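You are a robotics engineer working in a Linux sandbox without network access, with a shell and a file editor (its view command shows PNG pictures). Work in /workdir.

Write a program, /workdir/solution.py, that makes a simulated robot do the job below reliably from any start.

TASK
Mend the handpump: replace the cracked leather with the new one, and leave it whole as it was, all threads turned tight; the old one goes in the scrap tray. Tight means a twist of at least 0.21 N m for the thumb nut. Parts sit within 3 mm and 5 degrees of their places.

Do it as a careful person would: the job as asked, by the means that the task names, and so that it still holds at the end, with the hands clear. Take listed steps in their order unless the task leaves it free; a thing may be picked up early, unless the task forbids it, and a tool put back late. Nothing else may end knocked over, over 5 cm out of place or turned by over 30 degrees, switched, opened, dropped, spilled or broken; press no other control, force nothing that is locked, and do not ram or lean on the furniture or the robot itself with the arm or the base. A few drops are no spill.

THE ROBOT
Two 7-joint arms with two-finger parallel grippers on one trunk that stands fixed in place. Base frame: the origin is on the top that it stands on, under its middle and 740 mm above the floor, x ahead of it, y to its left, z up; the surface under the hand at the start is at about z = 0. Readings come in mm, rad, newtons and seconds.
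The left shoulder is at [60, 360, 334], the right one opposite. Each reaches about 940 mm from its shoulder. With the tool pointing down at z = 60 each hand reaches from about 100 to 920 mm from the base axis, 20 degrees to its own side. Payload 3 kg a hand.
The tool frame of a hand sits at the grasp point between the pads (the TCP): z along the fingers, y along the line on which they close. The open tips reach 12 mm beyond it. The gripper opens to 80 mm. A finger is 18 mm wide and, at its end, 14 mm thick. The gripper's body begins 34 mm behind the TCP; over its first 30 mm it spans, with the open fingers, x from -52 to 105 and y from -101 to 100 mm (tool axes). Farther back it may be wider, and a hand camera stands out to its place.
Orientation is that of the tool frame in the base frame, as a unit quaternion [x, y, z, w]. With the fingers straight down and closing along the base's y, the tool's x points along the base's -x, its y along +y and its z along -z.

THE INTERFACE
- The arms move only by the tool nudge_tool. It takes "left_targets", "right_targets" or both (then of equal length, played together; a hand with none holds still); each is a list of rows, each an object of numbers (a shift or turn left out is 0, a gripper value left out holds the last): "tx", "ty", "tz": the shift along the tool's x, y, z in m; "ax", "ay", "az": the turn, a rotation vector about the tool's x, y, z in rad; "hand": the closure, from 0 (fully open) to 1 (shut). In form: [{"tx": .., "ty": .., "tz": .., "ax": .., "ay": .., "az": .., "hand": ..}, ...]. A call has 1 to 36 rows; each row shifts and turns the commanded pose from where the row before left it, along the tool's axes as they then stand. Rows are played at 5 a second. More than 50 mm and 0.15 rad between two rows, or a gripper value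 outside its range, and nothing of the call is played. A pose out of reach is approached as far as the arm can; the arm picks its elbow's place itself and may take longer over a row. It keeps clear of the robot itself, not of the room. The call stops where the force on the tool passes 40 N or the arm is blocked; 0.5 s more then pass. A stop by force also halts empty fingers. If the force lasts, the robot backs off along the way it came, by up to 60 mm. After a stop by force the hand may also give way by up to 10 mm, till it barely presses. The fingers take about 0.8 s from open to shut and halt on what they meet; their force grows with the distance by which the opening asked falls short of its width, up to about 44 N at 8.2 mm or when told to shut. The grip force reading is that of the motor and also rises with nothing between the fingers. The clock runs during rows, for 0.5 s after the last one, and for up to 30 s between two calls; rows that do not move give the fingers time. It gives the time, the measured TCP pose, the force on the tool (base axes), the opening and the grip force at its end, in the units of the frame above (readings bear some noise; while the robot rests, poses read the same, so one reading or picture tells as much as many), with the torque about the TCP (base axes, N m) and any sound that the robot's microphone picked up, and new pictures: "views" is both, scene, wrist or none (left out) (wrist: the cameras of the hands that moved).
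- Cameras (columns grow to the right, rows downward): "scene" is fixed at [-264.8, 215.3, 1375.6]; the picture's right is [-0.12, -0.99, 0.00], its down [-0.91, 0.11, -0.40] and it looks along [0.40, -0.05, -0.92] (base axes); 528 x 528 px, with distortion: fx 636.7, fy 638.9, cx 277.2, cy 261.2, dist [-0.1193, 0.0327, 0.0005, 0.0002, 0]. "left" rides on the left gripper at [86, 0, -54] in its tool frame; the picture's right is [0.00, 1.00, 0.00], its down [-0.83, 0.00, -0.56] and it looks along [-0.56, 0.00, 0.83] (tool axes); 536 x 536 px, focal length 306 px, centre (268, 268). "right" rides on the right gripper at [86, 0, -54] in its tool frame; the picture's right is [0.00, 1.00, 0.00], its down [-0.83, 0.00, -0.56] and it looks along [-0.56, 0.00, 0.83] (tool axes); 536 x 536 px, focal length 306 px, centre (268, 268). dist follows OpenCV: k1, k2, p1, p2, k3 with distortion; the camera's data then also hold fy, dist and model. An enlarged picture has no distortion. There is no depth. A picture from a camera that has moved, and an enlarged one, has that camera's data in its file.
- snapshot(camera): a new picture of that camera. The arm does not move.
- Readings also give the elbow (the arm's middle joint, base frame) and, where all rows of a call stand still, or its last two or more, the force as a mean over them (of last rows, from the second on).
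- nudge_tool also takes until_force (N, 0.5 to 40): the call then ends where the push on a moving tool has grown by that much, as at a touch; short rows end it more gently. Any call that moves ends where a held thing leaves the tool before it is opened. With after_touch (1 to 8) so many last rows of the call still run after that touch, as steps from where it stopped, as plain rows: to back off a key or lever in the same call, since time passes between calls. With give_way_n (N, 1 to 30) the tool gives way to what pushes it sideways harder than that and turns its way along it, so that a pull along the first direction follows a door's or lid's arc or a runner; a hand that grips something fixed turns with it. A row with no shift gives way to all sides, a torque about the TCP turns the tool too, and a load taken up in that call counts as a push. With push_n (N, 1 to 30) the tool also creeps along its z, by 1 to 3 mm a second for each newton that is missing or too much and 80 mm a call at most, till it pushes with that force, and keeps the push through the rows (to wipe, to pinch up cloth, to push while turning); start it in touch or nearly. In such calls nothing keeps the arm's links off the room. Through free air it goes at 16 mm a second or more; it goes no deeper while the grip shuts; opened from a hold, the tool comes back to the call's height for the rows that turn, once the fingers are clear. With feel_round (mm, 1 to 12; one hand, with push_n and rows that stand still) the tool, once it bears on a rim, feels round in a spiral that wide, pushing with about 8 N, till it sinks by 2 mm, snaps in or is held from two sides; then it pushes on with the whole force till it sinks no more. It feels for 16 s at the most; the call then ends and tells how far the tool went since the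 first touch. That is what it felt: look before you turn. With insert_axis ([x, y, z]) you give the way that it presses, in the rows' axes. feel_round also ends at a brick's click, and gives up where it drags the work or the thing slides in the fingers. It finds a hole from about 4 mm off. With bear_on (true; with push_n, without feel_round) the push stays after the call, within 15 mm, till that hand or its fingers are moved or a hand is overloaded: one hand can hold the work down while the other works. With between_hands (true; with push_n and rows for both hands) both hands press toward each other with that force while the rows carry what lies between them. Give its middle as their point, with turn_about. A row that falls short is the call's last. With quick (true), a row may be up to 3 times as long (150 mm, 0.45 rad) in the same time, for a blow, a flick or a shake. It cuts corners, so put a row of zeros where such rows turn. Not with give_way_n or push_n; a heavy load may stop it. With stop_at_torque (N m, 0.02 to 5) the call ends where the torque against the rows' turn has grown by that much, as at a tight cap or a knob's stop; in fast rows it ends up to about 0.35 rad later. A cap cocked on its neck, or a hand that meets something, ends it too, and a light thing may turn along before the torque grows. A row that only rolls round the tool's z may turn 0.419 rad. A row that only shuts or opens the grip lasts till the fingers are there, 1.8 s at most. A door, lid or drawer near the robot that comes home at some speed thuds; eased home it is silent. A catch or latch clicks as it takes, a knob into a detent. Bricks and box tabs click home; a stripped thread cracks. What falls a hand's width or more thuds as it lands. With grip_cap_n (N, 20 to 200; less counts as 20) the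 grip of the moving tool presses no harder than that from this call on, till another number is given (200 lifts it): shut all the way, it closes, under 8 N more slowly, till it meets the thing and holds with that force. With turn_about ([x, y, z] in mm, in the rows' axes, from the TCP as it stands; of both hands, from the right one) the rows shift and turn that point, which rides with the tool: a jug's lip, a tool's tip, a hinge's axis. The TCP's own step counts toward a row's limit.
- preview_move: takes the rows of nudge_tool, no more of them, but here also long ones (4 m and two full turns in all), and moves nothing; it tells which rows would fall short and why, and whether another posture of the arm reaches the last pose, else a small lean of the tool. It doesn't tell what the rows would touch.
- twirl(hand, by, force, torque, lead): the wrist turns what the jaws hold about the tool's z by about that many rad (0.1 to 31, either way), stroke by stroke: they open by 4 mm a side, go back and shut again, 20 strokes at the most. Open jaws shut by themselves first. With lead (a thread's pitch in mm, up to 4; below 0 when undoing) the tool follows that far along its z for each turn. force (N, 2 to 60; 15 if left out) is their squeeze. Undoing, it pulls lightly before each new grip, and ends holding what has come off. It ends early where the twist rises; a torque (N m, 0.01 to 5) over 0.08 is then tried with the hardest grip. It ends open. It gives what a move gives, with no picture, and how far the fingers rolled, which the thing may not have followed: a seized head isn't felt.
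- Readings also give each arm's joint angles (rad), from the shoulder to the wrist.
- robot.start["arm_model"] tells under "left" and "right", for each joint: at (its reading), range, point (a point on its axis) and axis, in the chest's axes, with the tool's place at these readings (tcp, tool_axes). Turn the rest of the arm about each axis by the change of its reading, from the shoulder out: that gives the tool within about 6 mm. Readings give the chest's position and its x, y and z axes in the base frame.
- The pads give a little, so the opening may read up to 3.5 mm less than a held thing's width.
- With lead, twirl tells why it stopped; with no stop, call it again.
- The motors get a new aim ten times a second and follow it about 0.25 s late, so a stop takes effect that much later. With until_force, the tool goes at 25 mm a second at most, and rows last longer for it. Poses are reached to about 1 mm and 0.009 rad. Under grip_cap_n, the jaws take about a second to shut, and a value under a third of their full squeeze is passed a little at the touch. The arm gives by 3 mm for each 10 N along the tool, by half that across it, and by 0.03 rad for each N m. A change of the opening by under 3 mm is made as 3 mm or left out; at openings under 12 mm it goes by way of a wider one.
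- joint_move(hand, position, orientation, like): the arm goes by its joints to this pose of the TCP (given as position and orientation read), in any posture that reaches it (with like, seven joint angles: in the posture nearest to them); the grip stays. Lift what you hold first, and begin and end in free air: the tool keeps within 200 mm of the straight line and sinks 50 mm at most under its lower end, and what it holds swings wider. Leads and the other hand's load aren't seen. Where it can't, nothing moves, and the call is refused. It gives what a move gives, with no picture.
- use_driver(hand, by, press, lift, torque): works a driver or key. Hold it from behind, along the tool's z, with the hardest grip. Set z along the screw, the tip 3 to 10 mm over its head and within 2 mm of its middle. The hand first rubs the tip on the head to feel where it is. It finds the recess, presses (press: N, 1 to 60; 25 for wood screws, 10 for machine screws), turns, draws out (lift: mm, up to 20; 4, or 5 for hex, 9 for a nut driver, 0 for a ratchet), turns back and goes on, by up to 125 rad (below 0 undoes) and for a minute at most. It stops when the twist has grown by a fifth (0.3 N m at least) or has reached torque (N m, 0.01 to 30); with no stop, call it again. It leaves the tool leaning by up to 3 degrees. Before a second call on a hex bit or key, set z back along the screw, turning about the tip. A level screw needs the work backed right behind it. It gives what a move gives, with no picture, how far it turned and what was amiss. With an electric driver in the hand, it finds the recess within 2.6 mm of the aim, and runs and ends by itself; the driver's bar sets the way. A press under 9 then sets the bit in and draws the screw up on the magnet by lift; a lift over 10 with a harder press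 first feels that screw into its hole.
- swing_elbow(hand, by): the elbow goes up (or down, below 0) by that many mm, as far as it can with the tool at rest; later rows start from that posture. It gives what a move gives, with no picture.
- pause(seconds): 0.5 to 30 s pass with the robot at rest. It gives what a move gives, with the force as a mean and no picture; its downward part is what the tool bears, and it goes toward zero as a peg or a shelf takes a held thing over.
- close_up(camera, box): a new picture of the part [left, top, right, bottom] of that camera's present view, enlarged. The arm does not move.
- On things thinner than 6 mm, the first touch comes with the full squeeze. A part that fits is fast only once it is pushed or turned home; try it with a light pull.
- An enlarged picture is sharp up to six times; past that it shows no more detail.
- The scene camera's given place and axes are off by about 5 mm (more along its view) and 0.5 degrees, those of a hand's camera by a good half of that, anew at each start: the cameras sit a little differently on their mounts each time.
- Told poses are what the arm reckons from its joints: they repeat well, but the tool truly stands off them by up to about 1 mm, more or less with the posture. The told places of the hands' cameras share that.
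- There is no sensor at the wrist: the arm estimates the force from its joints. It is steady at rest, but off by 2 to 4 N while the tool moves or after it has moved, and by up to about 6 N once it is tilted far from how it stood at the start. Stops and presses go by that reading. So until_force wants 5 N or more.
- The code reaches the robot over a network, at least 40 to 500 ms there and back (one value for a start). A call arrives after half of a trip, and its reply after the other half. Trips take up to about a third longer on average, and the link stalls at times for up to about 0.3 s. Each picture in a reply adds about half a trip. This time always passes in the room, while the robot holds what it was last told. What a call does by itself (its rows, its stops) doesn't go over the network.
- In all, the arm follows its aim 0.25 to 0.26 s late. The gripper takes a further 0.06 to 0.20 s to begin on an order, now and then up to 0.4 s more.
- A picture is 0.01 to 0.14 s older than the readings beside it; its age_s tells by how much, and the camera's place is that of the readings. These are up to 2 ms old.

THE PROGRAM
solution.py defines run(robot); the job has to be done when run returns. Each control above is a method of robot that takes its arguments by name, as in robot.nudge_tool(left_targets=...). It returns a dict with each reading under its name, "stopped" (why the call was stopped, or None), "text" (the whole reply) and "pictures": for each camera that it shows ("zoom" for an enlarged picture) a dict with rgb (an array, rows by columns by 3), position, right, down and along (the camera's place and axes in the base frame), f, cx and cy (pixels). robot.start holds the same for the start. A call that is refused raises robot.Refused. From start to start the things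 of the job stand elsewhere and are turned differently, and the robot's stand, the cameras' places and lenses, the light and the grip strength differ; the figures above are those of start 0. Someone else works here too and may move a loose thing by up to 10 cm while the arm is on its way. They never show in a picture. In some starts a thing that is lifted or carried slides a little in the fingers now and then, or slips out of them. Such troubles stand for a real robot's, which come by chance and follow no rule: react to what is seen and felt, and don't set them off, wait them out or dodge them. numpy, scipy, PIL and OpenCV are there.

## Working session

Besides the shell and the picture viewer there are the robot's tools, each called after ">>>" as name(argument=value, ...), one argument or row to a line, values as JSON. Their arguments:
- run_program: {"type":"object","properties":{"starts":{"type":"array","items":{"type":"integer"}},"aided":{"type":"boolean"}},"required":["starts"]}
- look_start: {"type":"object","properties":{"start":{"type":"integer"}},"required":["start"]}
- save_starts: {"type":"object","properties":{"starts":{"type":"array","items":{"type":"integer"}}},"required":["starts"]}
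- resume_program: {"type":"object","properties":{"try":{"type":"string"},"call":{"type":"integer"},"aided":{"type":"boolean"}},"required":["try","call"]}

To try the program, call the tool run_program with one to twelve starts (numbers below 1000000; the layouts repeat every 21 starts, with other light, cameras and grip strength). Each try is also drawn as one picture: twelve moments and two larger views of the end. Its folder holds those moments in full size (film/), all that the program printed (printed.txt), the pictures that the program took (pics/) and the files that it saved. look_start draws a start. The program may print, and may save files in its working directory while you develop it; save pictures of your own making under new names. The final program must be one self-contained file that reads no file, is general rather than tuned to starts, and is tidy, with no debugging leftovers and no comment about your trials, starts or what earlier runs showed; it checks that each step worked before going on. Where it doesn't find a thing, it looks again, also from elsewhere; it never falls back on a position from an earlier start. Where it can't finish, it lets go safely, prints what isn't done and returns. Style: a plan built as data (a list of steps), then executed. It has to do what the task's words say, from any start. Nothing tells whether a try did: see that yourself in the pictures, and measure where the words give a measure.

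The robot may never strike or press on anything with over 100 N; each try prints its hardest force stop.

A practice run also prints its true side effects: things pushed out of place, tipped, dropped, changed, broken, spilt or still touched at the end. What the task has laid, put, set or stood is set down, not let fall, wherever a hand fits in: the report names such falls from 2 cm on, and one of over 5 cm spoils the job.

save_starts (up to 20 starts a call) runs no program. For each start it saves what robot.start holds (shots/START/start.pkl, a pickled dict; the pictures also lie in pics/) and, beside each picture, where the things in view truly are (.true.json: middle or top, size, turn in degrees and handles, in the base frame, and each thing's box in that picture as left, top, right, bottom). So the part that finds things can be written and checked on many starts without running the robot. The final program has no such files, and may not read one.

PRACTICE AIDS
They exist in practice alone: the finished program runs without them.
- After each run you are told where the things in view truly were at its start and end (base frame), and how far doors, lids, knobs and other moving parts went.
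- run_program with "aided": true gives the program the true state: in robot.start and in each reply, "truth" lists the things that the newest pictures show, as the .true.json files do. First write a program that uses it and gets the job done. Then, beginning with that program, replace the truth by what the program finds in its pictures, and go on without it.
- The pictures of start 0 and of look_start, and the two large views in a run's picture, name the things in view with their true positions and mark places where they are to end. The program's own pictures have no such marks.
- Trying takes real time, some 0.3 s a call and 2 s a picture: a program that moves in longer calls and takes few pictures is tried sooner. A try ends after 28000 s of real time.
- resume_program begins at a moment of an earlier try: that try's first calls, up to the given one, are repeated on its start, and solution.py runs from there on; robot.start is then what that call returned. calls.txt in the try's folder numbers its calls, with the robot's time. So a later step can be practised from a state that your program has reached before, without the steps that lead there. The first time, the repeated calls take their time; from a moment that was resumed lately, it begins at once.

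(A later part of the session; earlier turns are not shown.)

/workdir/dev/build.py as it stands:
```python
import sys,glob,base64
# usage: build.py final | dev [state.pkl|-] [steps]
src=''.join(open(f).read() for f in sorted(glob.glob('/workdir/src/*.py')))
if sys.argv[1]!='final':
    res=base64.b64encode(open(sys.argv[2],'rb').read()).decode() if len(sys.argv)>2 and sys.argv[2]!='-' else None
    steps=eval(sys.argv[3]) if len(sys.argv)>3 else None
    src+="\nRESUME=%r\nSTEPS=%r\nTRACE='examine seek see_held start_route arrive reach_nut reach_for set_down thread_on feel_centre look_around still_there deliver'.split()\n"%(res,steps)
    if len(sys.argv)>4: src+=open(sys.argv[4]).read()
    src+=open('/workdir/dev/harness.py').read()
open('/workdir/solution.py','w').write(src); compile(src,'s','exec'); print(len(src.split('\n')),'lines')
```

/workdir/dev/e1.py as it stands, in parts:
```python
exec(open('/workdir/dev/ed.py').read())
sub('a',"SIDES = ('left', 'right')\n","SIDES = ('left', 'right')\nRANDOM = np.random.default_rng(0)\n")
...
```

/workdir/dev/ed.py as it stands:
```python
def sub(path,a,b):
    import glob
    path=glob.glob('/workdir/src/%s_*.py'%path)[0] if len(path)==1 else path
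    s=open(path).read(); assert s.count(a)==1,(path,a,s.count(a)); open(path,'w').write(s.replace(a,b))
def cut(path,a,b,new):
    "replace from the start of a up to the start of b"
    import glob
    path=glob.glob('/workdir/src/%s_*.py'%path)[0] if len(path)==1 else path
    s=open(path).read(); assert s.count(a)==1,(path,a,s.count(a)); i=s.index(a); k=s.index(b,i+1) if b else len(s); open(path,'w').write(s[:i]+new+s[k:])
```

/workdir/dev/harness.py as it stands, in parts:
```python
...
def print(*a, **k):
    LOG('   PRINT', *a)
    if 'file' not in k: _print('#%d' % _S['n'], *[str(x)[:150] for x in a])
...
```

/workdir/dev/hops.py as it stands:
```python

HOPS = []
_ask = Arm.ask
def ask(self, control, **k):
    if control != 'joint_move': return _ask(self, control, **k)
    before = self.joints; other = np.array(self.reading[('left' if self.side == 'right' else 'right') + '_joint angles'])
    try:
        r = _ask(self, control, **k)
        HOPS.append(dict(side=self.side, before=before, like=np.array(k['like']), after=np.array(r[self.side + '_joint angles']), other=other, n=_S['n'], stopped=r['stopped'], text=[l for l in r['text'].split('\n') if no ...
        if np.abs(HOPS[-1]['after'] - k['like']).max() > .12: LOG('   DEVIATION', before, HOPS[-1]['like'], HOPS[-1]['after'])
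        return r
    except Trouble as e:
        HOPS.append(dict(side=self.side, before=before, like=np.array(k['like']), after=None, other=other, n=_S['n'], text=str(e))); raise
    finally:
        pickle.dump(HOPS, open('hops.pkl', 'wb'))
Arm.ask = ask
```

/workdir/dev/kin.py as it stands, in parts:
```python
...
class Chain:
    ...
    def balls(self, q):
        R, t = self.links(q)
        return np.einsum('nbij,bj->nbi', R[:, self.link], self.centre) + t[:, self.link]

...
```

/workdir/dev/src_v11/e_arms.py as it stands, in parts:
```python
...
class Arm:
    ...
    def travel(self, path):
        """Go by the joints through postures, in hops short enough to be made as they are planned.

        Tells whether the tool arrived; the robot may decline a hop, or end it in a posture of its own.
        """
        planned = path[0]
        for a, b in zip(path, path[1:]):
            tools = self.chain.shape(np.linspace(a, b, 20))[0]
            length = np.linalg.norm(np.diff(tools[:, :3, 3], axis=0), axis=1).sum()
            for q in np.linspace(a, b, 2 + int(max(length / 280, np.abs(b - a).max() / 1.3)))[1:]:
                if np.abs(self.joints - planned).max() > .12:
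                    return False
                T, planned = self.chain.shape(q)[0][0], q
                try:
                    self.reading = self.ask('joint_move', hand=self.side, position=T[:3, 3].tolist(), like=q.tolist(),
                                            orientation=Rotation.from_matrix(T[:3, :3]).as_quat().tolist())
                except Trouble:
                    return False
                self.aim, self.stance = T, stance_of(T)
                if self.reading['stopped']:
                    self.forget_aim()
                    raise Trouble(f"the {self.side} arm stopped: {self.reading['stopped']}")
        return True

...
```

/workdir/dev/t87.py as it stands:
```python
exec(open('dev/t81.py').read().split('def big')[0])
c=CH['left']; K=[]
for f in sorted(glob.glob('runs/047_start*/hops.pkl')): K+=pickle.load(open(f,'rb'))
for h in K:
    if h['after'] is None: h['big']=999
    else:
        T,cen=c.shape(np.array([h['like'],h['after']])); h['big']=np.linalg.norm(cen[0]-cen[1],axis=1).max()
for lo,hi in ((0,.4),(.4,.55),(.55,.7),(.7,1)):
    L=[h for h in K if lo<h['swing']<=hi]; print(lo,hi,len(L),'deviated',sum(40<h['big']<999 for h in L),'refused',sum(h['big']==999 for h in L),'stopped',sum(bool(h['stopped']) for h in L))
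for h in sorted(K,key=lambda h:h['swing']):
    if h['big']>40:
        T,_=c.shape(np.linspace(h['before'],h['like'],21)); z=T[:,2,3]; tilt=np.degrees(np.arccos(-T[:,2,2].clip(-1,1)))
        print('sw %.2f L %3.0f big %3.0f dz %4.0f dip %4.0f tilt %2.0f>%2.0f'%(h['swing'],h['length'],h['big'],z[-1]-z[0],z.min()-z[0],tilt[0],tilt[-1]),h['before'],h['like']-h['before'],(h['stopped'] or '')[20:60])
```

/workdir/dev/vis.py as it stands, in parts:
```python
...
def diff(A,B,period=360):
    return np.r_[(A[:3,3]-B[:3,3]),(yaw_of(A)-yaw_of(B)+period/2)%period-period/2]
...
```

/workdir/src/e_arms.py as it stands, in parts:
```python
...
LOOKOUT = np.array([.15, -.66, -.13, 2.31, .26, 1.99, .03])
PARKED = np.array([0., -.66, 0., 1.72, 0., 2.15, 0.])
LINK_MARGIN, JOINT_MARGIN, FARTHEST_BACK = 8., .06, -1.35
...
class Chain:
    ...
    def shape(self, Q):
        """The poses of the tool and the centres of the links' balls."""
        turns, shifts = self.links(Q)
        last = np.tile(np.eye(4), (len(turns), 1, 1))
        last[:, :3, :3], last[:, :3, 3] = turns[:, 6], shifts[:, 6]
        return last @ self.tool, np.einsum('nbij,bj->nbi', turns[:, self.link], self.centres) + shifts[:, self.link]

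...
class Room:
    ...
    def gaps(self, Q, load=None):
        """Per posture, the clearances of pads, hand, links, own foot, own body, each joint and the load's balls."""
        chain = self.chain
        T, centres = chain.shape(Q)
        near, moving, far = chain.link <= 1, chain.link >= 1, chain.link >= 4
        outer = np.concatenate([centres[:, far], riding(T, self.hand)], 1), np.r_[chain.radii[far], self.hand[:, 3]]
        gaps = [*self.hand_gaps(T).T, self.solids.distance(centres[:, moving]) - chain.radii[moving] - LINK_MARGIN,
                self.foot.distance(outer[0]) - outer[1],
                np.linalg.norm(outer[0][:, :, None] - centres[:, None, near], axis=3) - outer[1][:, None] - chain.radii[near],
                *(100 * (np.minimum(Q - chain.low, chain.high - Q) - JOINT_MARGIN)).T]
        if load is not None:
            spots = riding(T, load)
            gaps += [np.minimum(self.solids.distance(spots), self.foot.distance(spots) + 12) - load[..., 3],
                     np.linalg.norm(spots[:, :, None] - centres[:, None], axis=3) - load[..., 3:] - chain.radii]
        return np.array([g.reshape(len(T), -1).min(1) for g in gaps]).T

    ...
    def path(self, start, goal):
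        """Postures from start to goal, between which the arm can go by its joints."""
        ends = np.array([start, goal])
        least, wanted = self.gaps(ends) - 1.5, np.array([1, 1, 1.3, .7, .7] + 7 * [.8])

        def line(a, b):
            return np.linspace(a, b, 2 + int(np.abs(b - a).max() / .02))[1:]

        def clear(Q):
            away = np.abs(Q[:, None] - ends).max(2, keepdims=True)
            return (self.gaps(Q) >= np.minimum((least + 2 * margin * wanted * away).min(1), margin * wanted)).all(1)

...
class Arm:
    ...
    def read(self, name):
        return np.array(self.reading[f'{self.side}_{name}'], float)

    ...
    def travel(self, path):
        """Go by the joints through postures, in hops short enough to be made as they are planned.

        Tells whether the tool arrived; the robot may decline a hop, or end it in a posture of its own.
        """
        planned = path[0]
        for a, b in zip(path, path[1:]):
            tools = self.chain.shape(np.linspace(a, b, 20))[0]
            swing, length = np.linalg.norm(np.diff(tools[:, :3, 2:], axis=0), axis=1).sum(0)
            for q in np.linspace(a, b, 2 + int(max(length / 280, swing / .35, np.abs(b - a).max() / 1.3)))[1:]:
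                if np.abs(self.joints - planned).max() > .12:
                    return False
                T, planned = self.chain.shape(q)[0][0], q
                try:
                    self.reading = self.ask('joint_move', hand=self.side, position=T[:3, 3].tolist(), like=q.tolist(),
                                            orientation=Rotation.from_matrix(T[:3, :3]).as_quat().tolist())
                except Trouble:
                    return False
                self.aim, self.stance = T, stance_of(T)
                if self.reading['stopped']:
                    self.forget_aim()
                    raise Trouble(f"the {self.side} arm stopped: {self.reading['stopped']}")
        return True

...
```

```bash
cd /workdir && cat src/h_*.py
```

```text
# ----------------------------------------------------------------------------------------- the job

PITCH, TURNS = 1.25, 6.
TIGHT, WANTED_TWIST = .21, .33
# The tilts, with their costs, from which a nut that is let go settles more nearly upright.
TIPPING = (5., 0.), (15., 0.), (26., 1.), (105., 4.), (115., 5.)
FINGER_ROOM = 16.
ATTEMPTS = 16
LEEWAYS = 0., 0., 6., 6., 12., 12.


class Job(Scene):
    """The handling.  `busy` names the arm and the thing that it is at, `ends` the ends of its route,
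    `held` the lifted thing's pose in the tool's frame, and `middle` the middle of the strokes at a nut."""

    def __init__(self, robot):
        super().__init__(robot)
        self.busy = self.ends = self.held = self.middle = None
        self.turns, self.twists, self.loose = {}, {}, set()
        self.trued = False

    # Picking up, carrying and setting down

    def takings(self, arm, name, hold, T, leeway):
        kind = THINGS[name][0]
        room = self.room(arm, hold.opening, name, (), leeway)
        with_thing = self.room(arm, hold.opening, name, placed(T, kind.solids), leeway)
        return room, takings(arm, room, with_thing, hold, grips_on(kind, hold, T, leeway))

    def is_clear(self, arm, name, way):
        room = self.room(arm, self.hold(name).opening, name, (), max(LEEWAYS))
        return room.follow(arm.joints[None], np.array([way]))[1][0] > 0

    def arrive(self, arm, name, first, last, way):
        """Go to the first posture of a way, if there is a path back from its last; stay if the way is then in reach."""
        opening, blamed = self.hold(name).opening, way[-3]
        try:
            arm.go([opening])
            self.room(arm, opening, name).path(last, PARKED)
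            blamed = way[2]
            self.travel(arm, first)
            arm.stance = stance_of(arm.aim, way[0][3])
            if self.is_clear(arm, name, way) and arm.reaches(way[1:]):
                return True
            blamed = way[-3 if arm.reaches(way[1:4]) else 2]
        except Trouble as why:
            print(why)
        arm.shunned.append(blamed)
        self.rest(PARKED)
        return False

    def routes(self, name, near, fars, leeway=0., wanted=1):
        """For each arm, the routes of a thing between the pose `near` and one of `fars`.

        Many of these searches may follow each other, so each begins with a call that keeps the link alive.
        """
        kind, hold = THINGS[name][0], hold_for(name, near)
        if hold is LEATHER_HOLD and self.on_studs(name, near):
            hold = LEATHER_ON_STUDS
        self.rest(PARKED)
        self.arms[0].pause()
        return [find_routes(arm, *self.takings(arm, name, hold, near, leeway), kind, hold, fars, wanted) for arm in self.arms]

    def start_route(self, name, near, fars, inward=False):
        """Bring an arm to the gate of a route from `near` to one of `fars`, or back; returns the arm or None."""
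        for leeway in LEEWAYS:
            options = [routes[0] for routes in self.routes(name, near, fars, leeway) if routes]
            for _, arm, *ends in sorted(options, key=lambda route: route.cost):
                self.ends = source, goal = ends[::-1] if inward else ends
                way = [source.gate, backed(source.grip, GATE - 15), source.grip, source.lifted, source.over,
                       source.via, goal.over, goal.grip, backed(goal.grip, GATE), goal.gate]
                if self.arrive(arm, name, source.posture, goal.posture, way):
                    return arm
        return None

    def reach_for(self, arm, name, T, planned):
        """From the gate, bring the open jaws round a thing; returns its pose in the tool's frame."""
        kind, hold, seen = THINGS[name][0], self.hold(name), self.at[name]
        found = self.examine([arm], name, seen, 1.4)
        if found.share < FOUND:
            self.lost.add(name)
            raise Trouble(f'the {name} is not where it was')
        self.note_pose(name, found.pose)
        if apart(found.pose, seen)[1] > 20:
            raise Trouble(f'the {name} lies otherwise than it seemed')
        aimed = found.pose @ inverse(seen) @ T
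        if self.seated(name) and (kind is not NUT or name in self.felt):
            aimed = T @ level(0, -.7 * (kind is PUMP), 0)
        grip = stance_for(aimed, inverse(tool_pose(planned)) @ T, planned[3])
        self.busy = arm, name
        arm.go([backed(grip, GATE - 15)], grip_cap_n=hold.force)
        why = arm.move([grip], step=5., until_force=12.)
        if why not in (None, 'out of reach') or np.linalg.norm(arm.pose[:3, 3] - grip[:3]) > hold.tolerance:
            raise Trouble(f'the fingers do not get round the {name}')
        return inverse(arm.pose) @ aimed

    def has_hold(self, arm, name):
        low, high = self.hold(name).widths
        return low < arm.width < high

    def check_grip(self, arm, name):
        if not self.has_hold(arm, name):
            self.lost.add(name)
            raise Trouble(f'the jaws do not hold the {name}')

    def pick_up(self, arm, name, source):
        held = self.reach_for(arm, name, source.pose, source.grip)
        arm.go([0., 0.])
        self.check_grip(arm, name)
        self.held, gripping = held, arm.stance
        if arm.feel(raised(gripping, min(self.hold(name).rise, 27)), 22. if name == 'pump' else 16., step=3.):
            arm.pause(1.)
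            self.check_grip(arm, name)
            arm.lower(gripping, 0.)
            self.held = None
            self.loose.discard(name)
            raise Trouble(f'the {name} does not come free')
        arm.go([source.lifted], step=10.)

    def deliver(self, arm, name, source, goal):
        """From anywhere on a route, carry the held thing to its goal and put it down."""
        way = [source.lifted, source.over, source.via, goal.over, goal.lifted]
        passed = [(leg, s) for leg in range(1, len(way)) for s in between(way[leg - 1], way[leg], 5., 2.)]
        leg, s = min(passed, key=lambda item: sum(apart(tool_pose(item[1]), arm.aim)))
        arm.stance = stance_of(arm.aim, s[3])
        arm.go(way[leg:], step=18., swing=6.)
        self.look_at_held(arm, name)
        (self.thread_on if self.on_studs(name, goal.pose) else self.set_down)(arm, name, goal)

    def look_at_held(self, arm, name):
        self.check_grip(arm, name)
        view = (THINGS[name][0] is NUT and arm.look(arm.pose[:3, 3], 42)) or arm.look()
        self.held = self.see_held(arm, name, self.held, view)
        return view

    def set_down(self, arm, name, goal):
        target = stance_for(goal.pose, self.held, goal.grip[3])
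        if np.abs(target - goal.grip)[3:].max() > 8 and not self.is_clear(arm, name, [arm.stance, raised(target, 33), target]):
            target = goal.grip
        arm.go([raised(target, 33)], step=10.)
        if arm.lower(target, 8.) > (30 if name in self.dropped else 14):
            arm.go([goal.lifted], step=10.)
            raise Trouble(f'the {name} did not come to rest')
        self.check_grip(arm, name)
        self.laid(name, pose((arm.pose @ self.held - goal.pose)[:3, 3] * [1, 1, 0]) @ goal.pose)

    def thread_on(self, arm, name, goal):
        """Lower the held thing over the studs; where it meets them, look again and try a little to one side."""
        is_nut, base = THINGS[name][0] is NUT, self.at['base']
        clear = STUD_TOP - SEATS[name][2, 3]

        def over_seat(height, aside=(0, 0)):
            skew = np.degrees(narrowing(arm.width) * self.held[1, 0] * self.held[1, 1])
            return stance_for(base @ level(*aside, height, skew) @ SEATS[name], self.held, goal.grip[3])
        for aside in ((0, 0), (0, 0), (1.2, 0), (-1.2, 0), (0, 1.2), (0, -1.2), (2.4, 0), (-2.4, 0)):
            arm.go([over_seat(clear + 6)], step=8.)
            view = self.look_at_held(arm, name)
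            if is_nut:
                arm.go([over_seat(clear + 5, aside)] + [over_seat(clear + 2, aside)] * 2, step=5.)
                arm.feel_round()
            else:
                base = self.see_base(arm, name, self.held, view)
                arm.go([over_seat(clear + 5, aside)] * 2, step=5.)
                arm.lower(over_seat(0, aside))
            height = arm.pose[2, 3] - over_seat(0)[2]
            if height < THREAD * is_nut + 4:
                self.check_grip(arm, name)
                return self.laid(name, self.rests_on_studs(name))
            arm.go([raised(arm.stance, clear + 6 - height)], step=4.)
        arm.go([goal.lifted], step=10.)
        raise Trouble(f'the {name} does not go over the studs')

    def laid(self, name, T):
        self.at[name], self.held = T, None
        self.dropped.discard(name)
        if tilt_of(T) > ASKEW:
            self.lost.add(name)
            self.dropped.add(name)

    def let_go(self):
        """Open and draw back; from a thing that has slipped, level at first, so as not to hook it."""
        arm, name = self.busy
        hold = self.hold(name)
        s = arm.stance if self.middle is None else np.r_[arm.stance[:3], self.middle[3:]]
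        self.busy = self.held = self.middle = None
        opening = max(hold.opening, min(arm.width, hold.widths[1]) + 8)
        arm.go([opening, opening])
        arm.move([s, raised(backed(s, 30), -22. * (name in self.lost)), backed(s, GATE), gate_of(s, hold)], step=15.)

    def carry(self, name, near, fars, inward=False):
        """Carry a thing from `near` to one of `fars`, or the other way; tells whether an arm had a route."""
        arm = self.start_route(name, near, fars, inward)
        if arm:
            self.pick_up(arm, name, self.ends[0])
            self.deliver(arm, name, *self.ends)
            self.let_go()
        return bool(arm)

    def give_up(self, arm, name):
        """Note that a thing has to be searched for under the hand; if it still hangs in the jaws, lower it till it is borne."""
        self.at[name], self.held = level(*arm.pose[:2, 3], 0, yaw_of(arm.pose @ self.held)), None
        self.lost.add(name)
        self.dropped.add(name)
        if arm.width > 4:
            arm.move([raised(arm.stance, -arm.stance[2])], step=4., until_force=10.)
            arm.forget_aim()

    def make_safe(self):
        """After a trouble: take what is lifted back, or else on to its goal, and draw the hand away."""
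        if not self.busy:
            return
        arm, name = self.busy
        arm.shunned.append(arm.stance)
        ways = [1, -1]
        while self.held is not None:
            arm.pause(1.5)
            try:
                if ways and self.has_hold(arm, name):
                    self.deliver(arm, name, *self.ends[::ways.pop()])
                else:
                    self.give_up(arm, name)
            except Trouble as why:
                print(why)
        self.let_go()

    # The nuts

    def reach_nut(self, name):
        """Bring a hand round a nut on its stud: the arm, its stance over the seat, and half its stroke."""
        self.rest(PARKED)
        for leeway in LEEWAYS:
            options = [(taking, arm) for arm in self.arms for taking in self.takings(arm, name, NUT_TURNING, self.seat(name), leeway)[1][:1]]
            for (_, (_, s, half, _), posture, _), arm in sorted(options, key=lambda option: option[0].cost):
                way = [gate_of(s, NUT_TURNING), s] + [raised(swung(s, k * half), h) for k, h in ((-1, 0), (1, 0), (1, 11), (-1, 11))]
                if self.arrive(arm, name, posture, posture, way):
                    self.reach_for(arm, name, self.at[name], raised(s, self.at[name][2, 3] - NUT_SEAT))
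                    return arm, self.feel_centre(arm, name, half), half
        raise Trouble(f'neither arm has a way to turn the {name}')

    def feel_centre(self, arm, name, half):
        """Grip a nut on its stud from two sides; each grip draws the hand to the nut's middle."""
        s = self.middle = arm.stance
        lines = []
        for angle in (half, -half):
            arm.go([NUT_HOLD.opening, swung(s, angle), swung(s, angle), 0., 0.])
            self.check_grip(arm, name)
            lines.append([*arm.pose[:2, 1], arm.pose[:2, 1] @ arm.pose[:2, 3]])
        lines = np.array(lines)
        s = np.r_[np.linalg.solve(lines[:, :2], lines[:, 2]), NUT_SEAT + NUT_HOLD.height, s[3:]]
        self.note_stud(name, s)
        return s

    def on_thread(self, name, s, angle, press=0.):
        """The stance at an angle from s, at the height to which the nut has been turned."""
        return raised(swung(s, angle), np.clip(PITCH * self.turns[name], 0, THREAD) - press)

    def comes_up(self, arm, way):
        """Follow a way that ends gripping a nut, and pull lightly; tells whether the nut came along."""
        pulled = raised(way[-1], 3.)
        arm.go([*way, pulled, pulled, pulled], swing=8.5)
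        return arm.pose[2, 3] > way[-1][2] + 1.6

    def undo(self, name):
        """Turn a nut till it is off its thread, and leave it on the stud."""
        arm, s, half = self.reach_nut(name)
        self.turns.setdefault(name, 0.)
        way = [self.on_thread(name, s, -half)]
        while self.turns[name] < 2 * TURNS:
            self.turns[name] += half / 180
            end = self.on_thread(name, s, half)
            free = self.comes_up(arm, way + [0., end])
            self.check_grip(arm, name)
            self.at[name] = pose((end[2] - s[2]) * UP) @ self.seat(name)
            if free:
                self.turns[name], self.at[name] = TURNS, self.rests_on_studs(name)
                self.loose.add(name)
                arm.go([end])
                return self.let_go()
            way = [end, NUT_HOLD.opening] + [self.on_thread(name, s, -half)] * 2
        raise Trouble(f'the {name} does not come off')

    def stroke(self, arm, name, s, half):
        """Make a tightening stroke in short turns: the torques read, and whether the jaws were forced apart."""
        torques, widths = [], [arm.width]
        for angle in np.linspace(half, -half, 7)[1:]:
            arm.go([self.on_thread(name, s, angle, .4)] * 3)
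            torques.append(arm.read('wrist_torque')[2])
            widths.append(arm.width)
        return np.array(torques), (widths - np.minimum.accumulate(widths)).max() > .45

    def regrip(self, arm, name, s, half, *more):
        """Go back with open jaws to the beginning of a tightening stroke, grip, and go on as told."""
        arm.go([NUT_HOLD.opening] + [self.on_thread(name, s, half)] * 2 + [0., *more], swing=8.5)
        self.turns[name] -= half / 180
        self.check_grip(arm, name)

    def run_down(self, arm, name, s, half):
        """Press and turn a nut till its thread holds against a pull, then turn it to one turn above its seat."""
        for _ in range(int(270 / half)):
            self.regrip(arm, name, s, half, self.on_thread(name, s, half, 1.5), self.on_thread(name, s, -half, 1.8))
            end = self.on_thread(name, s, -half)
            loose = self.comes_up(arm, [end])
            arm.go([end])
            if not loose:
                break
            self.turns[name] = TURNS
        else:
            raise Trouble(f'the thread of the {name} does not catch')
        while self.turns[name] > 1:
            self.regrip(arm, name, s, half, self.on_thread(name, s, -half, .7))
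        self.at[name] = self.seat(name)

    def tighten(self, name):
        """Turn a nut till it has stood still in three strokes; undo it if that happens far above its seat.

        The torque reading alone is too rough to tell: the ribs of the nut have to force the jaws apart as well.
        """
        if not self.seated(name):
            return self.put_on(name)
        arm, s, half = self.reach_nut(name)
        self.run_down(arm, name, s, half)
        arm.go([NUT_HOLD.opening] + [self.on_thread(name, s, half)] * 2, swing=8.5)
        idle, stands = self.stroke(arm, name, s, half)[0].mean(), []
        while self.turns[name] > -4 and len(stands) < 3:
            self.regrip(arm, name, s, half)
            torques, forced = self.stroke(arm, name, s, half)
            if forced and torques.max() - idle > WANTED_TWIST:
                stands.append((self.turns[name], torques.max() - idle))
        self.turns[name] = 0.
        self.let_go()
        if len(stands) < 3:
            raise Trouble(f'the {name} does not come to a stand')
        if stands[0][0] > .4:
            return self.undo(name)
        self.twists[name] = np.median([twist for _, twist in stands])

    # The steps

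    def find_things(self, *names):
        for arm in self.arms:
            arm.calibrate()
        if 'base' not in self.at:
            self.survey(['handpump'])
            found = self.at.pop('handpump')
            self.at['base'] = best(self.examine(self.arms, 'handpump', found @ level(0, 0, 0, yaw)) for yaw in (0, 180)).pose
            for name in ('pump', 'cracked leather', 'right nut', 'left nut'):
                self.at[name] = self.seat(name)
        self.survey(names)

    def true_cameras(self):
        """Set both cameras by the base, whose place is known by touch."""
        for arm in self.arms:
            found = self.examine([arm], 'base', self.at['base'], 2.)
            if found.share > FOUND:
                arm.true_camera(apply(found.pose, 22 * UP), apply(self.at['base'], 22 * UP))
        self.trued = True

    def spots(self, name):
        """Free spots for a thing, off the lanes from the base to the tray and to what is yet to be fetched."""
        ends = {'tray', 'new leather', *self.dropped} - {name}
        lanes = [rod(self.at['base'][:3, 3] + UP, self.at[end][:3, 3] * [1, 1, 0], 1.)._replace(swell=60.) for end in ends]
        return free_spots(THINGS[name][0], self.screens(name), lanes, self.at[name])

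    def handy(self, name, spots, goal):
        """Those of the spots from where an arm can carry a thing to its goal."""
        routes = itertools.chain(*self.routes(name, goal, spots, wanted=60))
        return sorted(((route.far.pose, route.cost) for route in routes), key=lambda far: far[1])

    def choices(self, name, goal):
        """Lists of poses in which to lay a thing down, the best list first.  What is overturned is tipped back by stages."""
        kind, T, spots = THINGS[name][0], self.at[name], self.spots(name)
        if kind is NUT and tilt_of(T) > ASKEW:
            stages = [(lying(tilt), more) for tilt, more in TIPPING if tilt < max(tilt_of(T) - 20, 6)]
            tipped = [(spot @ lie, cost + more) for spot, cost in spots for lie, more in stages]
            moved = [(spot @ lying(tilt_of(T)), cost) for spot, cost in spots]
            yield tipped
            yield [far for far in moved[:150:7] if any(self.routes(name, far[0], tipped))]
            yield moved
        elif self.hold(name) is LEATHER_PINCH:
            for lie in pose(FINGER_ROOM * UP) @ edgewise(70), edgewise(90):
                yield [(spot @ lie, cost) for spot, cost in spots]
        else:
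            if not self.seated(name):
                yield self.handy(name, spots, goal)
            yield spots

    def neighbours(self, name):
        """The loose things round a thing, the nearest first; none if no arm could take it even without them."""
        distance = {other: apart(self.at[other], self.at[name])[0] for other in SEATS if other != name and self.at[other][2, 3] < 2}
        near = sorted((other for other in distance if distance[other] < 250), key=distance.get)
        cleared = copy.copy(self)
        cleared.at = {other: T for other, T in self.at.items() if other not in near}
        if any(cleared.takings(arm, name, self.hold(name), self.at[name], max(LEEWAYS))[1] for arm in self.arms):
            yield from near

    def lay_aside(self, name, goal=None):
        """Lay a thing on a free spot of the bench; if no arm has a way to it, move a neighbour instead."""
        if THINGS[name][0] is NUT and self.seated(name) and name not in self.loose:
            return self.undo(name)
        for thing in itertools.chain([name], self.neighbours(name)):
            choices = self.choices(thing, goal if thing == name and goal is not None else self.rests_on_studs(thing))
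            if any(fars and self.carry(thing, self.at[thing], fars) for fars in choices):
                return None
        raise Trouble(f'neither arm has a way to carry the {name}')

    def scrap(self, name):
        T = self.at[name]
        fars = [(self.at['tray'] @ level(0, 0, TRAY_FLOOR, way + yaw), abs(yaw) / 30)
                for yaw in sorted(range(-24, 25, 6), key=abs) for way in (0, 180)]
        if self.hold(name) is LEATHER_PINCH or not self.carry(name, T, fars):
            self.lay_aside(name, fars[0][0])

    def put_on(self, name):
        T = self.at[name]
        fars = [(T @ level(0, 0, 0, yaw), 0.) for yaw in (range(0, 360, 10) if THINGS[name][0] is NUT else [0])]
        if tilt_of(T) > ASKEW or not self.carry(name, self.rests_on_studs(name), fars, inward=True):
            self.lay_aside(name)

    # The checks

    def are_found(self, *names):
        return all(name in self.at and name not in self.lost for name in names)

    def are_trued(self):
        return self.trued

    def is_undone(self, name):
        return name in self.loose

    def is_aside(self, name):
        return self.at[name][2, 3] < 2 and tilt_of(self.at[name]) < ASKEW

    def is_in_tray(self, name):
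        return (np.abs(apply(inverse(self.at['tray']) @ self.at[name], PLATE[0])) < [101, 56, 55]).all()

    def is_seated(self, name):
        return self.seated(name) and (THINGS[name][0] is NUT or apart(self.at[name], self.seat(name))[1] < 90)

    def is_tight(self, name):
        return self.twists.get(name, 0.) > TIGHT and self.seated(name)

    def perform(self, step):
        """Do a step, look at the outcome, and go on till its check holds."""
        for attempt in range(ATTEMPTS + 1):
            try:
                self.make_safe()
                if attempt or self.lost or not self.at:
                    self.survey([name for name in self.at if name != 'base' and (name in step.things or not self.seated(name))])
                if step.check(self, *step.things):
                    return True
                if attempt < ATTEMPTS:
                    step.action(self, *step.things)
            except Trouble as why:
                print(f'{step.title}: {why}')
        return False


Step = namedtuple('Step', 'title action check things')
PLAN = [
    Step('find the things', Job.find_things, Job.are_found, ['tray', 'new leather', 'leaflet']),
    Step('undo the right nut', Job.undo, Job.is_undone, ['right nut']),
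    Step('true the cameras', Job.true_cameras, Job.are_trued, []),
    Step('lay the right nut aside', Job.lay_aside, Job.is_aside, ['right nut']),
    Step('undo the left nut', Job.undo, Job.is_undone, ['left nut']),
    Step('lay the left nut aside', Job.lay_aside, Job.is_aside, ['left nut']),
    Step('lift off the pump', Job.lay_aside, Job.is_aside, ['pump']),
    Step('put the cracked leather in the scrap tray', Job.scrap, Job.is_in_tray, ['cracked leather']),
    Step('lay the new leather on the base', Job.put_on, Job.is_seated, ['new leather']),
    Step('put the pump back', Job.put_on, Job.is_seated, ['pump']),
    Step('put the left nut on', Job.put_on, Job.is_seated, ['left nut']),
    Step('turn the left nut tight', Job.tighten, Job.is_tight, ['left nut']),
    Step('put the right nut on', Job.put_on, Job.is_seated, ['right nut']),
    Step('turn the right nut tight', Job.tighten, Job.is_tight, ['right nut']),
    Step('see that the cracked leather is still in the tray', Job.scrap, Job.is_in_tray, ['cracked leather']),
]


def run(robot):
    job = Job(robot)
    for number, step in enumerate(PLAN):
        if not job.perform(step):
            print('Not done:', '; '.join(later.title for later in PLAN[number:]))
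            return
    print('Done. Twist in N m:', ', '.join(f'{name} {twist:.2f}' for name, twist in job.twists.items()))
```

```bash
cd /workdir && cat src/f_*.py; cat dev/t5.py
```

```text
# ------------------------------------------------------------------------------------------ routes

# How a thing is held: the TCP's height over its bottom, how far off that may be, the least and greatest
# width there, the jaws' opening on the way in, their force, the lift that frees it from the studs, the
# height that the hand keeps over it while it comes near, and its grips (azimuth, lean, half a stroke, cost).
# The hand is too wide to stand upright beside the barrel, so it leans away from the pump at a nut.
# A gripped leather narrows, so its holes fit the studs only if the jaws close gently and across it.
Hold = namedtuple('Hold', 'height tolerance widths opening force rise headroom grips')
NUT_HOLD = Hold(17.5, 3., (18., 33.), 40., 200., 16., 0.,
                [(a, lean, 0, cost) for a in range(0, 360, 10) for lean, cost in ((25, 0), (-45, 1.5), (45, 2))])
NUT_TURNING = NUT_HOLD._replace(rise=11., grips=[(a + 180 * (lean < 0), lean, half, 150 / half + abs(a) / 200 + cost)
                                                 for lean, cost in ((25, 0), (38, .8), (-50, 1.2))
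                                                 for a in range(-60, 61, 6) for half in (50, 45, 40, 34, 27, 21, 16)])
LEATHER_LEANS = 0, -12, 10, 16, 22, -25, -38
LEATHER_HOLD = Hold(19.2, 5., (16., 25.), 44., 20., 42., 0.,
                    [(a, lean, 0, abs(lean) / 25) for a in range(0, 360, 10) for lean in LEATHER_LEANS])
LEATHER_ON_STUDS = LEATHER_HOLD._replace(grips=[(side + a, lean, 0, (a / 12) ** 2 + abs(lean) / 25)
                                                for side in (0, 180) for a in range(-20, 21, 5) for lean in LEATHER_LEANS])
LEATHER_PINCH = Hold(22., 5., (-1., 12.), 66., 20., 42., 0.,
                     [(a, lean, 0, abs(lean) / 25) for a in (0, 180) for lean in (-50, -38, -25, -12, 0, 12, 25)])
PUMP_HOLD = Hold(112., 4., (41., 57.), 76., 200., 42., 40.,
                 [(a, lean, 0, cost) for a in range(0, 360, 15) for lean, cost in ((-55, 0), (-48, .2), (-65, 2), (55, 3))])

THINGS = {'handpump': (HANDPUMP, None), 'base': (BASE, None), 'tray': (TRAY, None), 'leaflet': (LEAFLET, None),
          'pump': (PUMP, PUMP_HOLD), 'right nut': (NUT, NUT_HOLD), 'left nut': (NUT, NUT_HOLD),
          'cracked leather': (OLD_LEATHER, LEATHER_HOLD), 'new leather': (NEW_LEATHER, LEATHER_HOLD)}
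SEATS = {'pump': level(0, 0, PUMP_SEAT), 'right nut': level(STUDS[1], 0, NUT_SEAT), 'left nut': level(STUDS[0], 0, NUT_SEAT, 180),
         'cracked leather': level(0, 0, LEATHER_SEAT), 'new leather': level(0, 0, LEATHER_SEAT)}
GATE, ASKEW = 70., 4.

Grip = namedtuple('Grip', 'pose stance half cost')
Taking = namedtuple('Taking', 'cost grip first last')
# One end of a route: the thing's pose there, the arm's posture at the gate, and the hand's stances:
# at the gate with open jaws, gripping, with the thing lifted clear, at carrying height, and midway.
End = namedtuple('End', 'pose posture gate grip lifted over via')
Route = namedtuple('Route', 'cost arm near far')


def hold_for(name, T):
    hold = THINGS[name][1]
    return LEATHER_PINCH if hold is LEATHER_HOLD and tilt_of(T) > 60 else hold


def gate_of(s, hold):
    """The stance from which the hand comes in to a grip."""
    return raised(backed(s, GATE), hold.headroom)


def grips_on_loose_nut(T, leeway):
    """Jaws that close along the line about which a nut is tipped can tip it back; others can only shift it.

    With leeway the hand keeps a little back and takes the nut with the pads' ends.
    """
    foot, height = footing(T), NUT_HOLD.height
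    if not ASKEW < tilt_of(T) < 170:
        places = [(foot @ level(0, 0, 0, yaw), (0, 0, height), a, 0.) for yaw in range(0, 360, 10) for a in (0, 180)]
    else:
        places = [(foot, (0, 0, height), a, 3. * (a % 180 > 0)) for a in range(0, 360, 10)]
        places += [(foot, (-3.5, 0, 16), a, 2.) for a in (90, 270) if tilt_of(T) > 80]
    return [Grip(F @ lying(tilt_of(T)), stance(apply(F, place + leeway * (np.sign(lean) * heading(a) / 2 + UP / 6)), yaw_of(F) + a, lean), 0, cost)
            for F, place, a, cost in places for lean in (-55, -48, -38, -25, -12, 0, 12, 25)]


def grips_on_overturned_leather(T):
    """Pinches across the plate, leaning away from the knob; the closing jaws stand the plate on its edge and in line."""
    along = T[:3, 0] * np.sign(np.cross(UP, T[:3, 2]) @ T[:3, 0])
    grips = []
    for x, skew in itertools.product((-55, -32, 32, 55), range(-45, 46, 15)):
        foot = level(*(T[:2, 3] + x * along[:2]), 0, np.degrees(np.arctan2(along[1], along[0])) + skew)
        grips += [Grip(foot @ level(-x, 2, 0) @ edgewise(90), stance(foot[:3, 3] + LEATHER_PINCH.height * UP, yaw_of(foot) + a, lean),
                       0, cost + abs(x) / 25 + (skew / 25) ** 2) for a, lean, _, cost in LEATHER_PINCH.grips if x * lean * (90 - a) >= 0]
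    return grips


def grips_on_loose_pump(T):
    """Grips on the cap and on the barrel; those cost more in which the pump's weight would swing it."""
    tools = [T @ tool_pose(stance(z * UP, a, lean)) for z in (60, 75, 112) for a in range(0, 360, 10)
             for lean in (-48, -55, -62, -70, -78, -86, 55, 70)]
    return [Grip(T, stance_of(tool), 0, (np.cross(apply(T, 60 * UP) - tool[:3, 3], UP) @ tool[:3, 1] / 20) ** 2) for tool in tools]


def grips_on(kind, hold, T, leeway):
    if hold is LEATHER_PINCH:
        return grips_on_overturned_leather(T)
    if hold in (NUT_HOLD, PUMP_HOLD) and (tilt_of(T) > ASKEW or T[2, 3] < LEATHER_SEAT):
        return grips_on_loose_nut(T, leeway) if kind is NUT else grips_on_loose_pump(T)
    return [Grip(T, stance_of(T @ tool_pose(stance(hold.height * UP, a, lean))), *rest) for a, lean, *rest in hold.grips]


def stance_for(T, held, azimuth):
    """The stance that brings a thing to T if it has the pose `held` in the tool's frame; both may be many."""
    return stance_of(T @ inverse(held), azimuth)


def tightness(gap):
    return np.maximum(0, 1 - gap / 14) ** 2


def awkwardness(Q):
    return .1 * np.linalg.norm((Q - LOOKOUT)[:, :6], axis=1)


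def takings(arm, room, room_with_thing, hold, grips):
    """The ways to make one of the grips, turn the thing and lift it, the cheapest first."""
    ways = np.array([[gate_of(s, hold), backed(s, GATE - 15), s, swung(s, -half), swung(s, half),
                      *[raised(swung(s, k * half), hold.rise) for k in (1, -1, 0)]] for _, s, half, _ in grips])
    costs = np.array([grip.cost for grip in grips]) + arm.dislike(ways[:, 2:5]).max(1)
    fitting = np.flatnonzero(np.all([room_with_thing.hand_fits(ways[:, k]) for k in range(5)], 0))
    if not len(fitting):
        return []
    first, index = room_with_thing.postures(ways[fitting, 0], int(np.clip(1500 / len(fitting), 10, 60)))
    last, gap = room_with_thing.follow(first, ways[fitting[index], :5])
    first, last, index, gap = (a[gap > 0] for a in (first, last, fitting[index], gap))
    last, lift_gap = room.follow(last, ways[index, 4:])
    costs = costs[index] + tightness(np.minimum(gap, lift_gap)) + awkwardness(first)
    return [Taking(costs[i], grips[index[i]], first[i], last[i]) for i in np.argsort(costs) if lift_gap[i] > 0]


def draft_routes(kind, hold, taken, fars, count=30000):
    """Random carries from the takings to `fars`: the indices of both, the stances, the load's balls and the costs."""
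    i, j = ((len(options) * RANDOM.random(count) ** power).astype(int) for options, power in ((taken, 2.5), (fars, 2.)))
    a, near, near_cost = (np.array(part)[i] for part in zip(*((t.grip.stance, t.grip.pose, t.cost) for t in taken)))
    far, far_cost = (np.array(part)[j] for part in zip(*fars))
    held = inverse(tool_pose(a)) @ near
    b = stance_for(far, held, a[:, 3])
    b[:, 3] -= 360 * np.sign(b[:, 3] - a[:, 3]) * (RANDOM.random(count) < .2)
    lifted, extra = raised(a, hold.rise), RANDOM.choice([0, 0, 35, 70, 130], count)
    leave = shifted(raised(lifted, extra), (kind is NUT) * (35 * np.sign(a[:, 4:5]) * heading(a[:, 3]) + 15 * UP))
    drop = np.where(RANDOM.random(count) < .33, np.maximum(45, leave[:, 2] - b[:, 2]), RANDOM.choice([45, 75], count))
    detour = RANDOM.choice([0, 1], (count, 1)) * RANDOM.uniform([-30, -90, 0, -40, 0, 0], [150, 90, 110, 40, 0, 0], (count, 6))
    ways = np.stack([gate_of(a, hold), a, lifted, leave, (leave + raised(b, drop)) / 2 + detour, raised(b, drop),
                     b, backed(b, GATE), gate_of(b, hold)], 1)
    effort = np.abs(b[:, 3] - a[:, 3]) + extra + drop + np.linalg.norm(detour, axis=1)
    balls = np.array(kind.balls, float)
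    loads = np.dstack([riding(held, balls), np.tile(balls[:, 3], (count, 1))])
    return i, j, ways, loads, near_cost + far_cost + effort / 200 + .3 * RANDOM.random(count)


def find_routes(arm, room, taken, kind, hold, fars, wanted=1):
    """Some cheap routes from one of the takings to one of `fars` (pose, cost), the cheapest first."""
    if not taken or not fars:
        return []
    i, j, ways, loads, costs = draft_routes(kind, hold, taken, fars)
    costs += arm.dislike(ways[:, 6])
    Q, gaps = np.array([taking.last for taking in taken])[i], np.full(len(i), 50.)
    order = np.r_[np.argsort(costs[:3000]), 3000:len(costs)]
    order = order[(np.abs(ways[order, 6, 4:]) < [90, 25 if hold is LEATHER_PINCH else 8]).all(1)]
    found, followed = [], 0
    for live in np.split(order, 200 * np.cumsum(range(1, 17))):
        for k in (6, 7, 8, 5, 4, 3):
            live = live[room.hand_fits(ways[live, k])] if len(live) else live
        followed += len(live)
        for legs, loaded in ((slice(2, 4), False), (slice(3, 6), True), (slice(5, 9), False)):
            Q[live], gap = room.follow(Q[live], ways[live, legs], loads[live] if loaded else None)
            gaps[live], live = np.minimum(gaps[live], gap), live[gap > 0]
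        found += list(live)
        if len(found) >= wanted or followed > 3000:
            break
    costs += tightness(gaps) + awkwardness(Q)
    return [Route(costs[k], arm, End(taken[i[k]].grip.pose, taken[i[k]].first, *ways[k, :5]),
                  End(fars[j[k]][0], Q[k], *ways[k, [8, 6]], raised(ways[k, 6], 33), *ways[k, [5, 4]]))
            for k in sorted(found, key=lambda k: costs[k])]


def free_spots(kind, solids, lanes, origin):
    """Poses (with costs, the cheapest first) in which a thing that is at `origin` can stand elsewhere on the bench,
    clear of the solids and, if possible, off the lanes."""
    poses = np.array([level(x, y, 0, yaw) for x in range(90, 421, 30) for y in range(-420, 391, 30) for yaw in range(0, 360, 30)])
    balls = np.array(kind.balls + [(0, 0, 110, 30)], float)
    free, off_lanes = ((Solids(some).distance(riding(poses, balls)) - balls[:, 3]).min(1) for some in (solids, lanes))
    wanted = 80 if kind is not NUT else 120 if tilt_of(origin) > ASKEW else 55
    away = np.linalg.norm(poses[:, :2, 3] - origin[:2, 3], axis=1)
    cost = away / 160 + np.maximum(wanted - free, 0) / 25 + np.maximum(60 - off_lanes, 0) / 45
    return [(poses[i], cost[i]) for i in np.argsort(cost) if free[i] > 15 and away[i] > 70][:1500]
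exec(open('/workdir/dev/rep.py').read())
import os; SEED=int(os.environ.get('SEED',0)); RANDOM=np.random.default_rng(SEED)
class FakeArm:
    def __init__(s,st,side): s.side=side; s.chain=Chain(st,side); s.joints=PARKED.copy(); s.width=80.; s.shunned=[]
    dislike=Arm.dislike
    def pause(s): pass
class Fake(Job):
    def rest(s,p): pass
    def undo(s,name): s.loose.add(name)
    def takings(s,*a):
        r=Job.takings(s,*a); s.ns.append(len(r[1])); return r
    def arrive(s,arm,name,first,last,way):
        op=THINGS[name][1].opening
        try: s.paths=len(s.room(arm,op,name).path(last,PARKED)),len(s.room(arm,op).path(PARKED,first))
        except Trouble: s.ns.append('NOPATH'); return False
        return True
    def routes(s,*a,**k):
        s.last=Job.routes(s,*a,**k); return s.last
    def carry(s,name,*a,**k):
        ok=Job.carry(s,name,*a,**k)
        if not ok: print(name,'NO ROUTE',s.ns); s.ns=[]
        return ok
    def pick_up(s,*a): pass
    def let_go(s): pass
    def deliver(s,arm,name,a,b):
        c=s.last[arm is s.arms[1]][0].cost
        print('%-9s'%name[:9],arm.side[0],'c%.1f'%c,s.ns,a.grip[[0,1,3,4]].round(),b.grip[[0,1,3,4]].round(),'via' if np.abs((a.over+b.over)/2-a.via).max()>1 else '','path',*s.paths,'t %.0f'%(time.time()-s.t),flush=True)
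        s.at[name]=b.pose; s.ns=[]; s.t=time.time(); s.dropped.discard(name)
def fake(i):
    st=pickle.load(open(f'shots/{i}/start.pkl','rb')); Ly=layout(i); B=Ly['base']
    j=Scene.__new__(Fake); j.arms=[FakeArm(st,s) for s in SIDES]; j.lost=set(); j.dropped=set(); j.felt={}; j.variety=0.; j.turns={}; j.loose=set(SEATS); j.ns=[]; j.t=time.time()
    j.at={'base':B,'tray':Ly['tray'],'leaflet':Ly['leaflet'],'new leather':Ly['new']}
    for n in ('pump','cracked leather','right nut','left nut'): j.at[n]=B@SEATS[n]
    return j
def do(j,step):
    for k in range(5):
        if step.check(j,*step.things): return
        try: step.action(j,*step.things)
        except Trouble as e: print(e)
    print('FAILED',step.title)
if __name__=='__main__':
  for i in map(int,sys.argv[1:]):
    j=fake(i); at=j.at
    print('---',i,at['base'][:2,3],at['new leather'][:2,3])
    for step in PLAN:
        if step.action in (Job.lay_aside,Job.scrap,Job.put_on):
            if 'nut' in step.things[0] and step.action is Job.lay_aside: at[step.things[0]]=j.rests_on_studs(step.things[0])
            do(j,step)
```

```bash
cd /workdir && cat > dev/t90.py <<'EOF'
exec(open('dev/t88.py').read().split('def feats')[0])
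def m(h):
    T,cen=c.shape(np.linspace(h['before'],h['like'],11)); return (cen[:,c.link==2,2]-T[:,2:3,3]).min()
M=np.array([m(h) for h in A]); print(np.sort(M[y])[::-1][:12])
low=np.array([max(c.shape(np.array([h['before'],h['like']]))[0][:,2,3])<470 for h in A]); print(low.sum(),np.percentile(M[low],[0,.5,1,5,50]))
for q in ([0,-.66,0,1.72,0,2.15,0],[0,-.66,0,2.05,0,1.8,0],[0,-.66,0,2.1,0,1.9,0],[0,-.55,0,2.,0,1.95,0],[0,-.5,0,1.95,0,2.05,0],ns['LOOKOUT']):
    T,cen=c.shape(np.array(q,float)); print(q,T[0,:3,3],T[0,:3,2],(cen[0,c.link==2,2]-T[0,2,3]).min().round())
EOF
OMP_NUM_THREADS=1 python3 dev/t90.py | cut -c1-250
```

```text
2531 hops
0 refused 71 deviated 3 stopped
[-2.86 -1.35 -2.86  0.1  -2.86 -0.58 -3.65] [2.86 1.73 2.86 3.04 2.86 3.12 2.08]
60 4631
[-132.78 -142.36 -158.07 -161.56 -168.31 -173.14 -173.18 -173.32 -173.38 -173.39 -173.39 -174.87]
1164 [  8.06  45.99  55.33  94.   237.54]
[0, -0.66, 0, 1.72, 0, 2.15, 0] [299.65 360.18 681.4 ] [-0.07  0.   -1.  ] -174.0
[0, -0.66, 0, 2.05, 0, 1.8, 0] [372.15 360.18 573.42] [-0.05  0.   -1.  ] -66.0
[0, -0.66, 0, 2.1, 0, 1.9, 0] [346.81 360.18 545.82] [-0.2   0.   -0.98] -38.0
[0, -0.55, 0, 2.0, 0, 1.95, 0] [368.56 360.18 552.08] [-0.26  0.   -0.97] -31.0
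[0, -0.5, 0, 1.95, 0, 2.05, 0] [361.92 360.18 554.33] [-0.35  0.   -0.94] -27.0
[ 0.15 -0.66 -0.13  2.31  0.26  1.99  0.03] [297.75 302.01 472.89] [-0.49 -0.28 -0.82] 35.0
```

```bash
cd /workdir && cat > /tmp/ed2.py <<'EOF'
exec(open('dev/ed.py').read())
sub('e','''            swing, length = np.linalg.norm(np.diff(tools[:, :3, 2:], axis=0), axis=1).sum(0)
            for q in np.linspace(a, b, 2 + int(max(length / 280, swing / .35, np.abs(b - a).max() / 1.3)))[1:]:
''','''            length = np.linalg.norm(np.diff(tools[:, :3, 3], axis=0), axis=1).sum()
            for q in np.linspace(a, b, 2 + int(max(length / 280, np.abs(b - a).max() / 1.3)))[1:]:
''')
sub('e','PARKED = np.array([0., -.66, 0., 1.72, 0., 2.15, 0.])','PARKED = np.array([0., -.66, 0., 2.08, 0., 2., 0.])')
sub('e','''        """Per posture, the clearances of pads, hand, links, own foot, own body, each joint and the load's balls."""
''','''        """Per posture, the clearances of pads, hand, links, own foot, own body, ceiling, each joint and the load's balls.

        The ceiling keeps the tool below the elbow, since above it the robot may choose postures of its own.
        """
''')
sub('e','''                *(100 * (np.minimum''','''                centres[:, chain.link == 2, 2] + 80 - T[:, 2:3, 3],
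                *(100 * (np.minimum''')
sub('e','np.array([1, 1, 1.3, .7, .7] + 7 * [.8])','np.array([1, 1, 1.3, .7, .7] + 8 * [.8])')
EOF
python3 /tmp/ed2.py && python3 dev/build.py final && (OMP_NUM_THREADS=1 timeout 560 python3 dev/t5.py 0 1 2 3 4 5 6 7 8 9 10 > /tmp/a.txt 2>&1 & OMP_NUM_THREADS=1 timeout 560 python3 dev/t5.py 11 12 13 14 15 16 17 18 19 20 > /tmp/b.txt 2>&1; wait); cat /tmp/a.txt /tmp/b.txt | grep -c path; cat /tmp/a.txt /tmp/b.txt | grep -E "NO|FAIL|---|Error|no clear" | cut -c1-150
```

```text
1952 lines
106
--- 0 [186.  80.] [138. -95.]
--- 1 [186. -70.] [ 120. -231.]
--- 2 [186. -20.] [ 111. -181.]
--- 3 [186.  30.] [  90. -187.]
--- 4 [186.  30.] [ 255. -247.]
--- 5 [136. -20.] [  -2. -198.]
--- 6 [136. -20.] [  75. -217.]
new leather NO ROUTE [187, 123, 162, 119, 222, 134, 237, 125, 222, 163, 234, 146]
--- 7 [186.  30.] [ 181. -163.]
--- 11 [186.  30.] [ 121. -184.]
--- 12 [186.  30.] [ 114. -126.]
--- 13 [186. -20.] [ 187. -209.]
--- 14 [186.  30.] [ 116. -194.]
--- 15 [136.  80.] [ 170. -113.]
--- 16 [136.  80.] [  78. -171.]
```

```bash
cd /workdir && cp -r src dev/src_v12 && python3 dev/build.py dev - None dev/hops.py
```

```text
2092 lines
```

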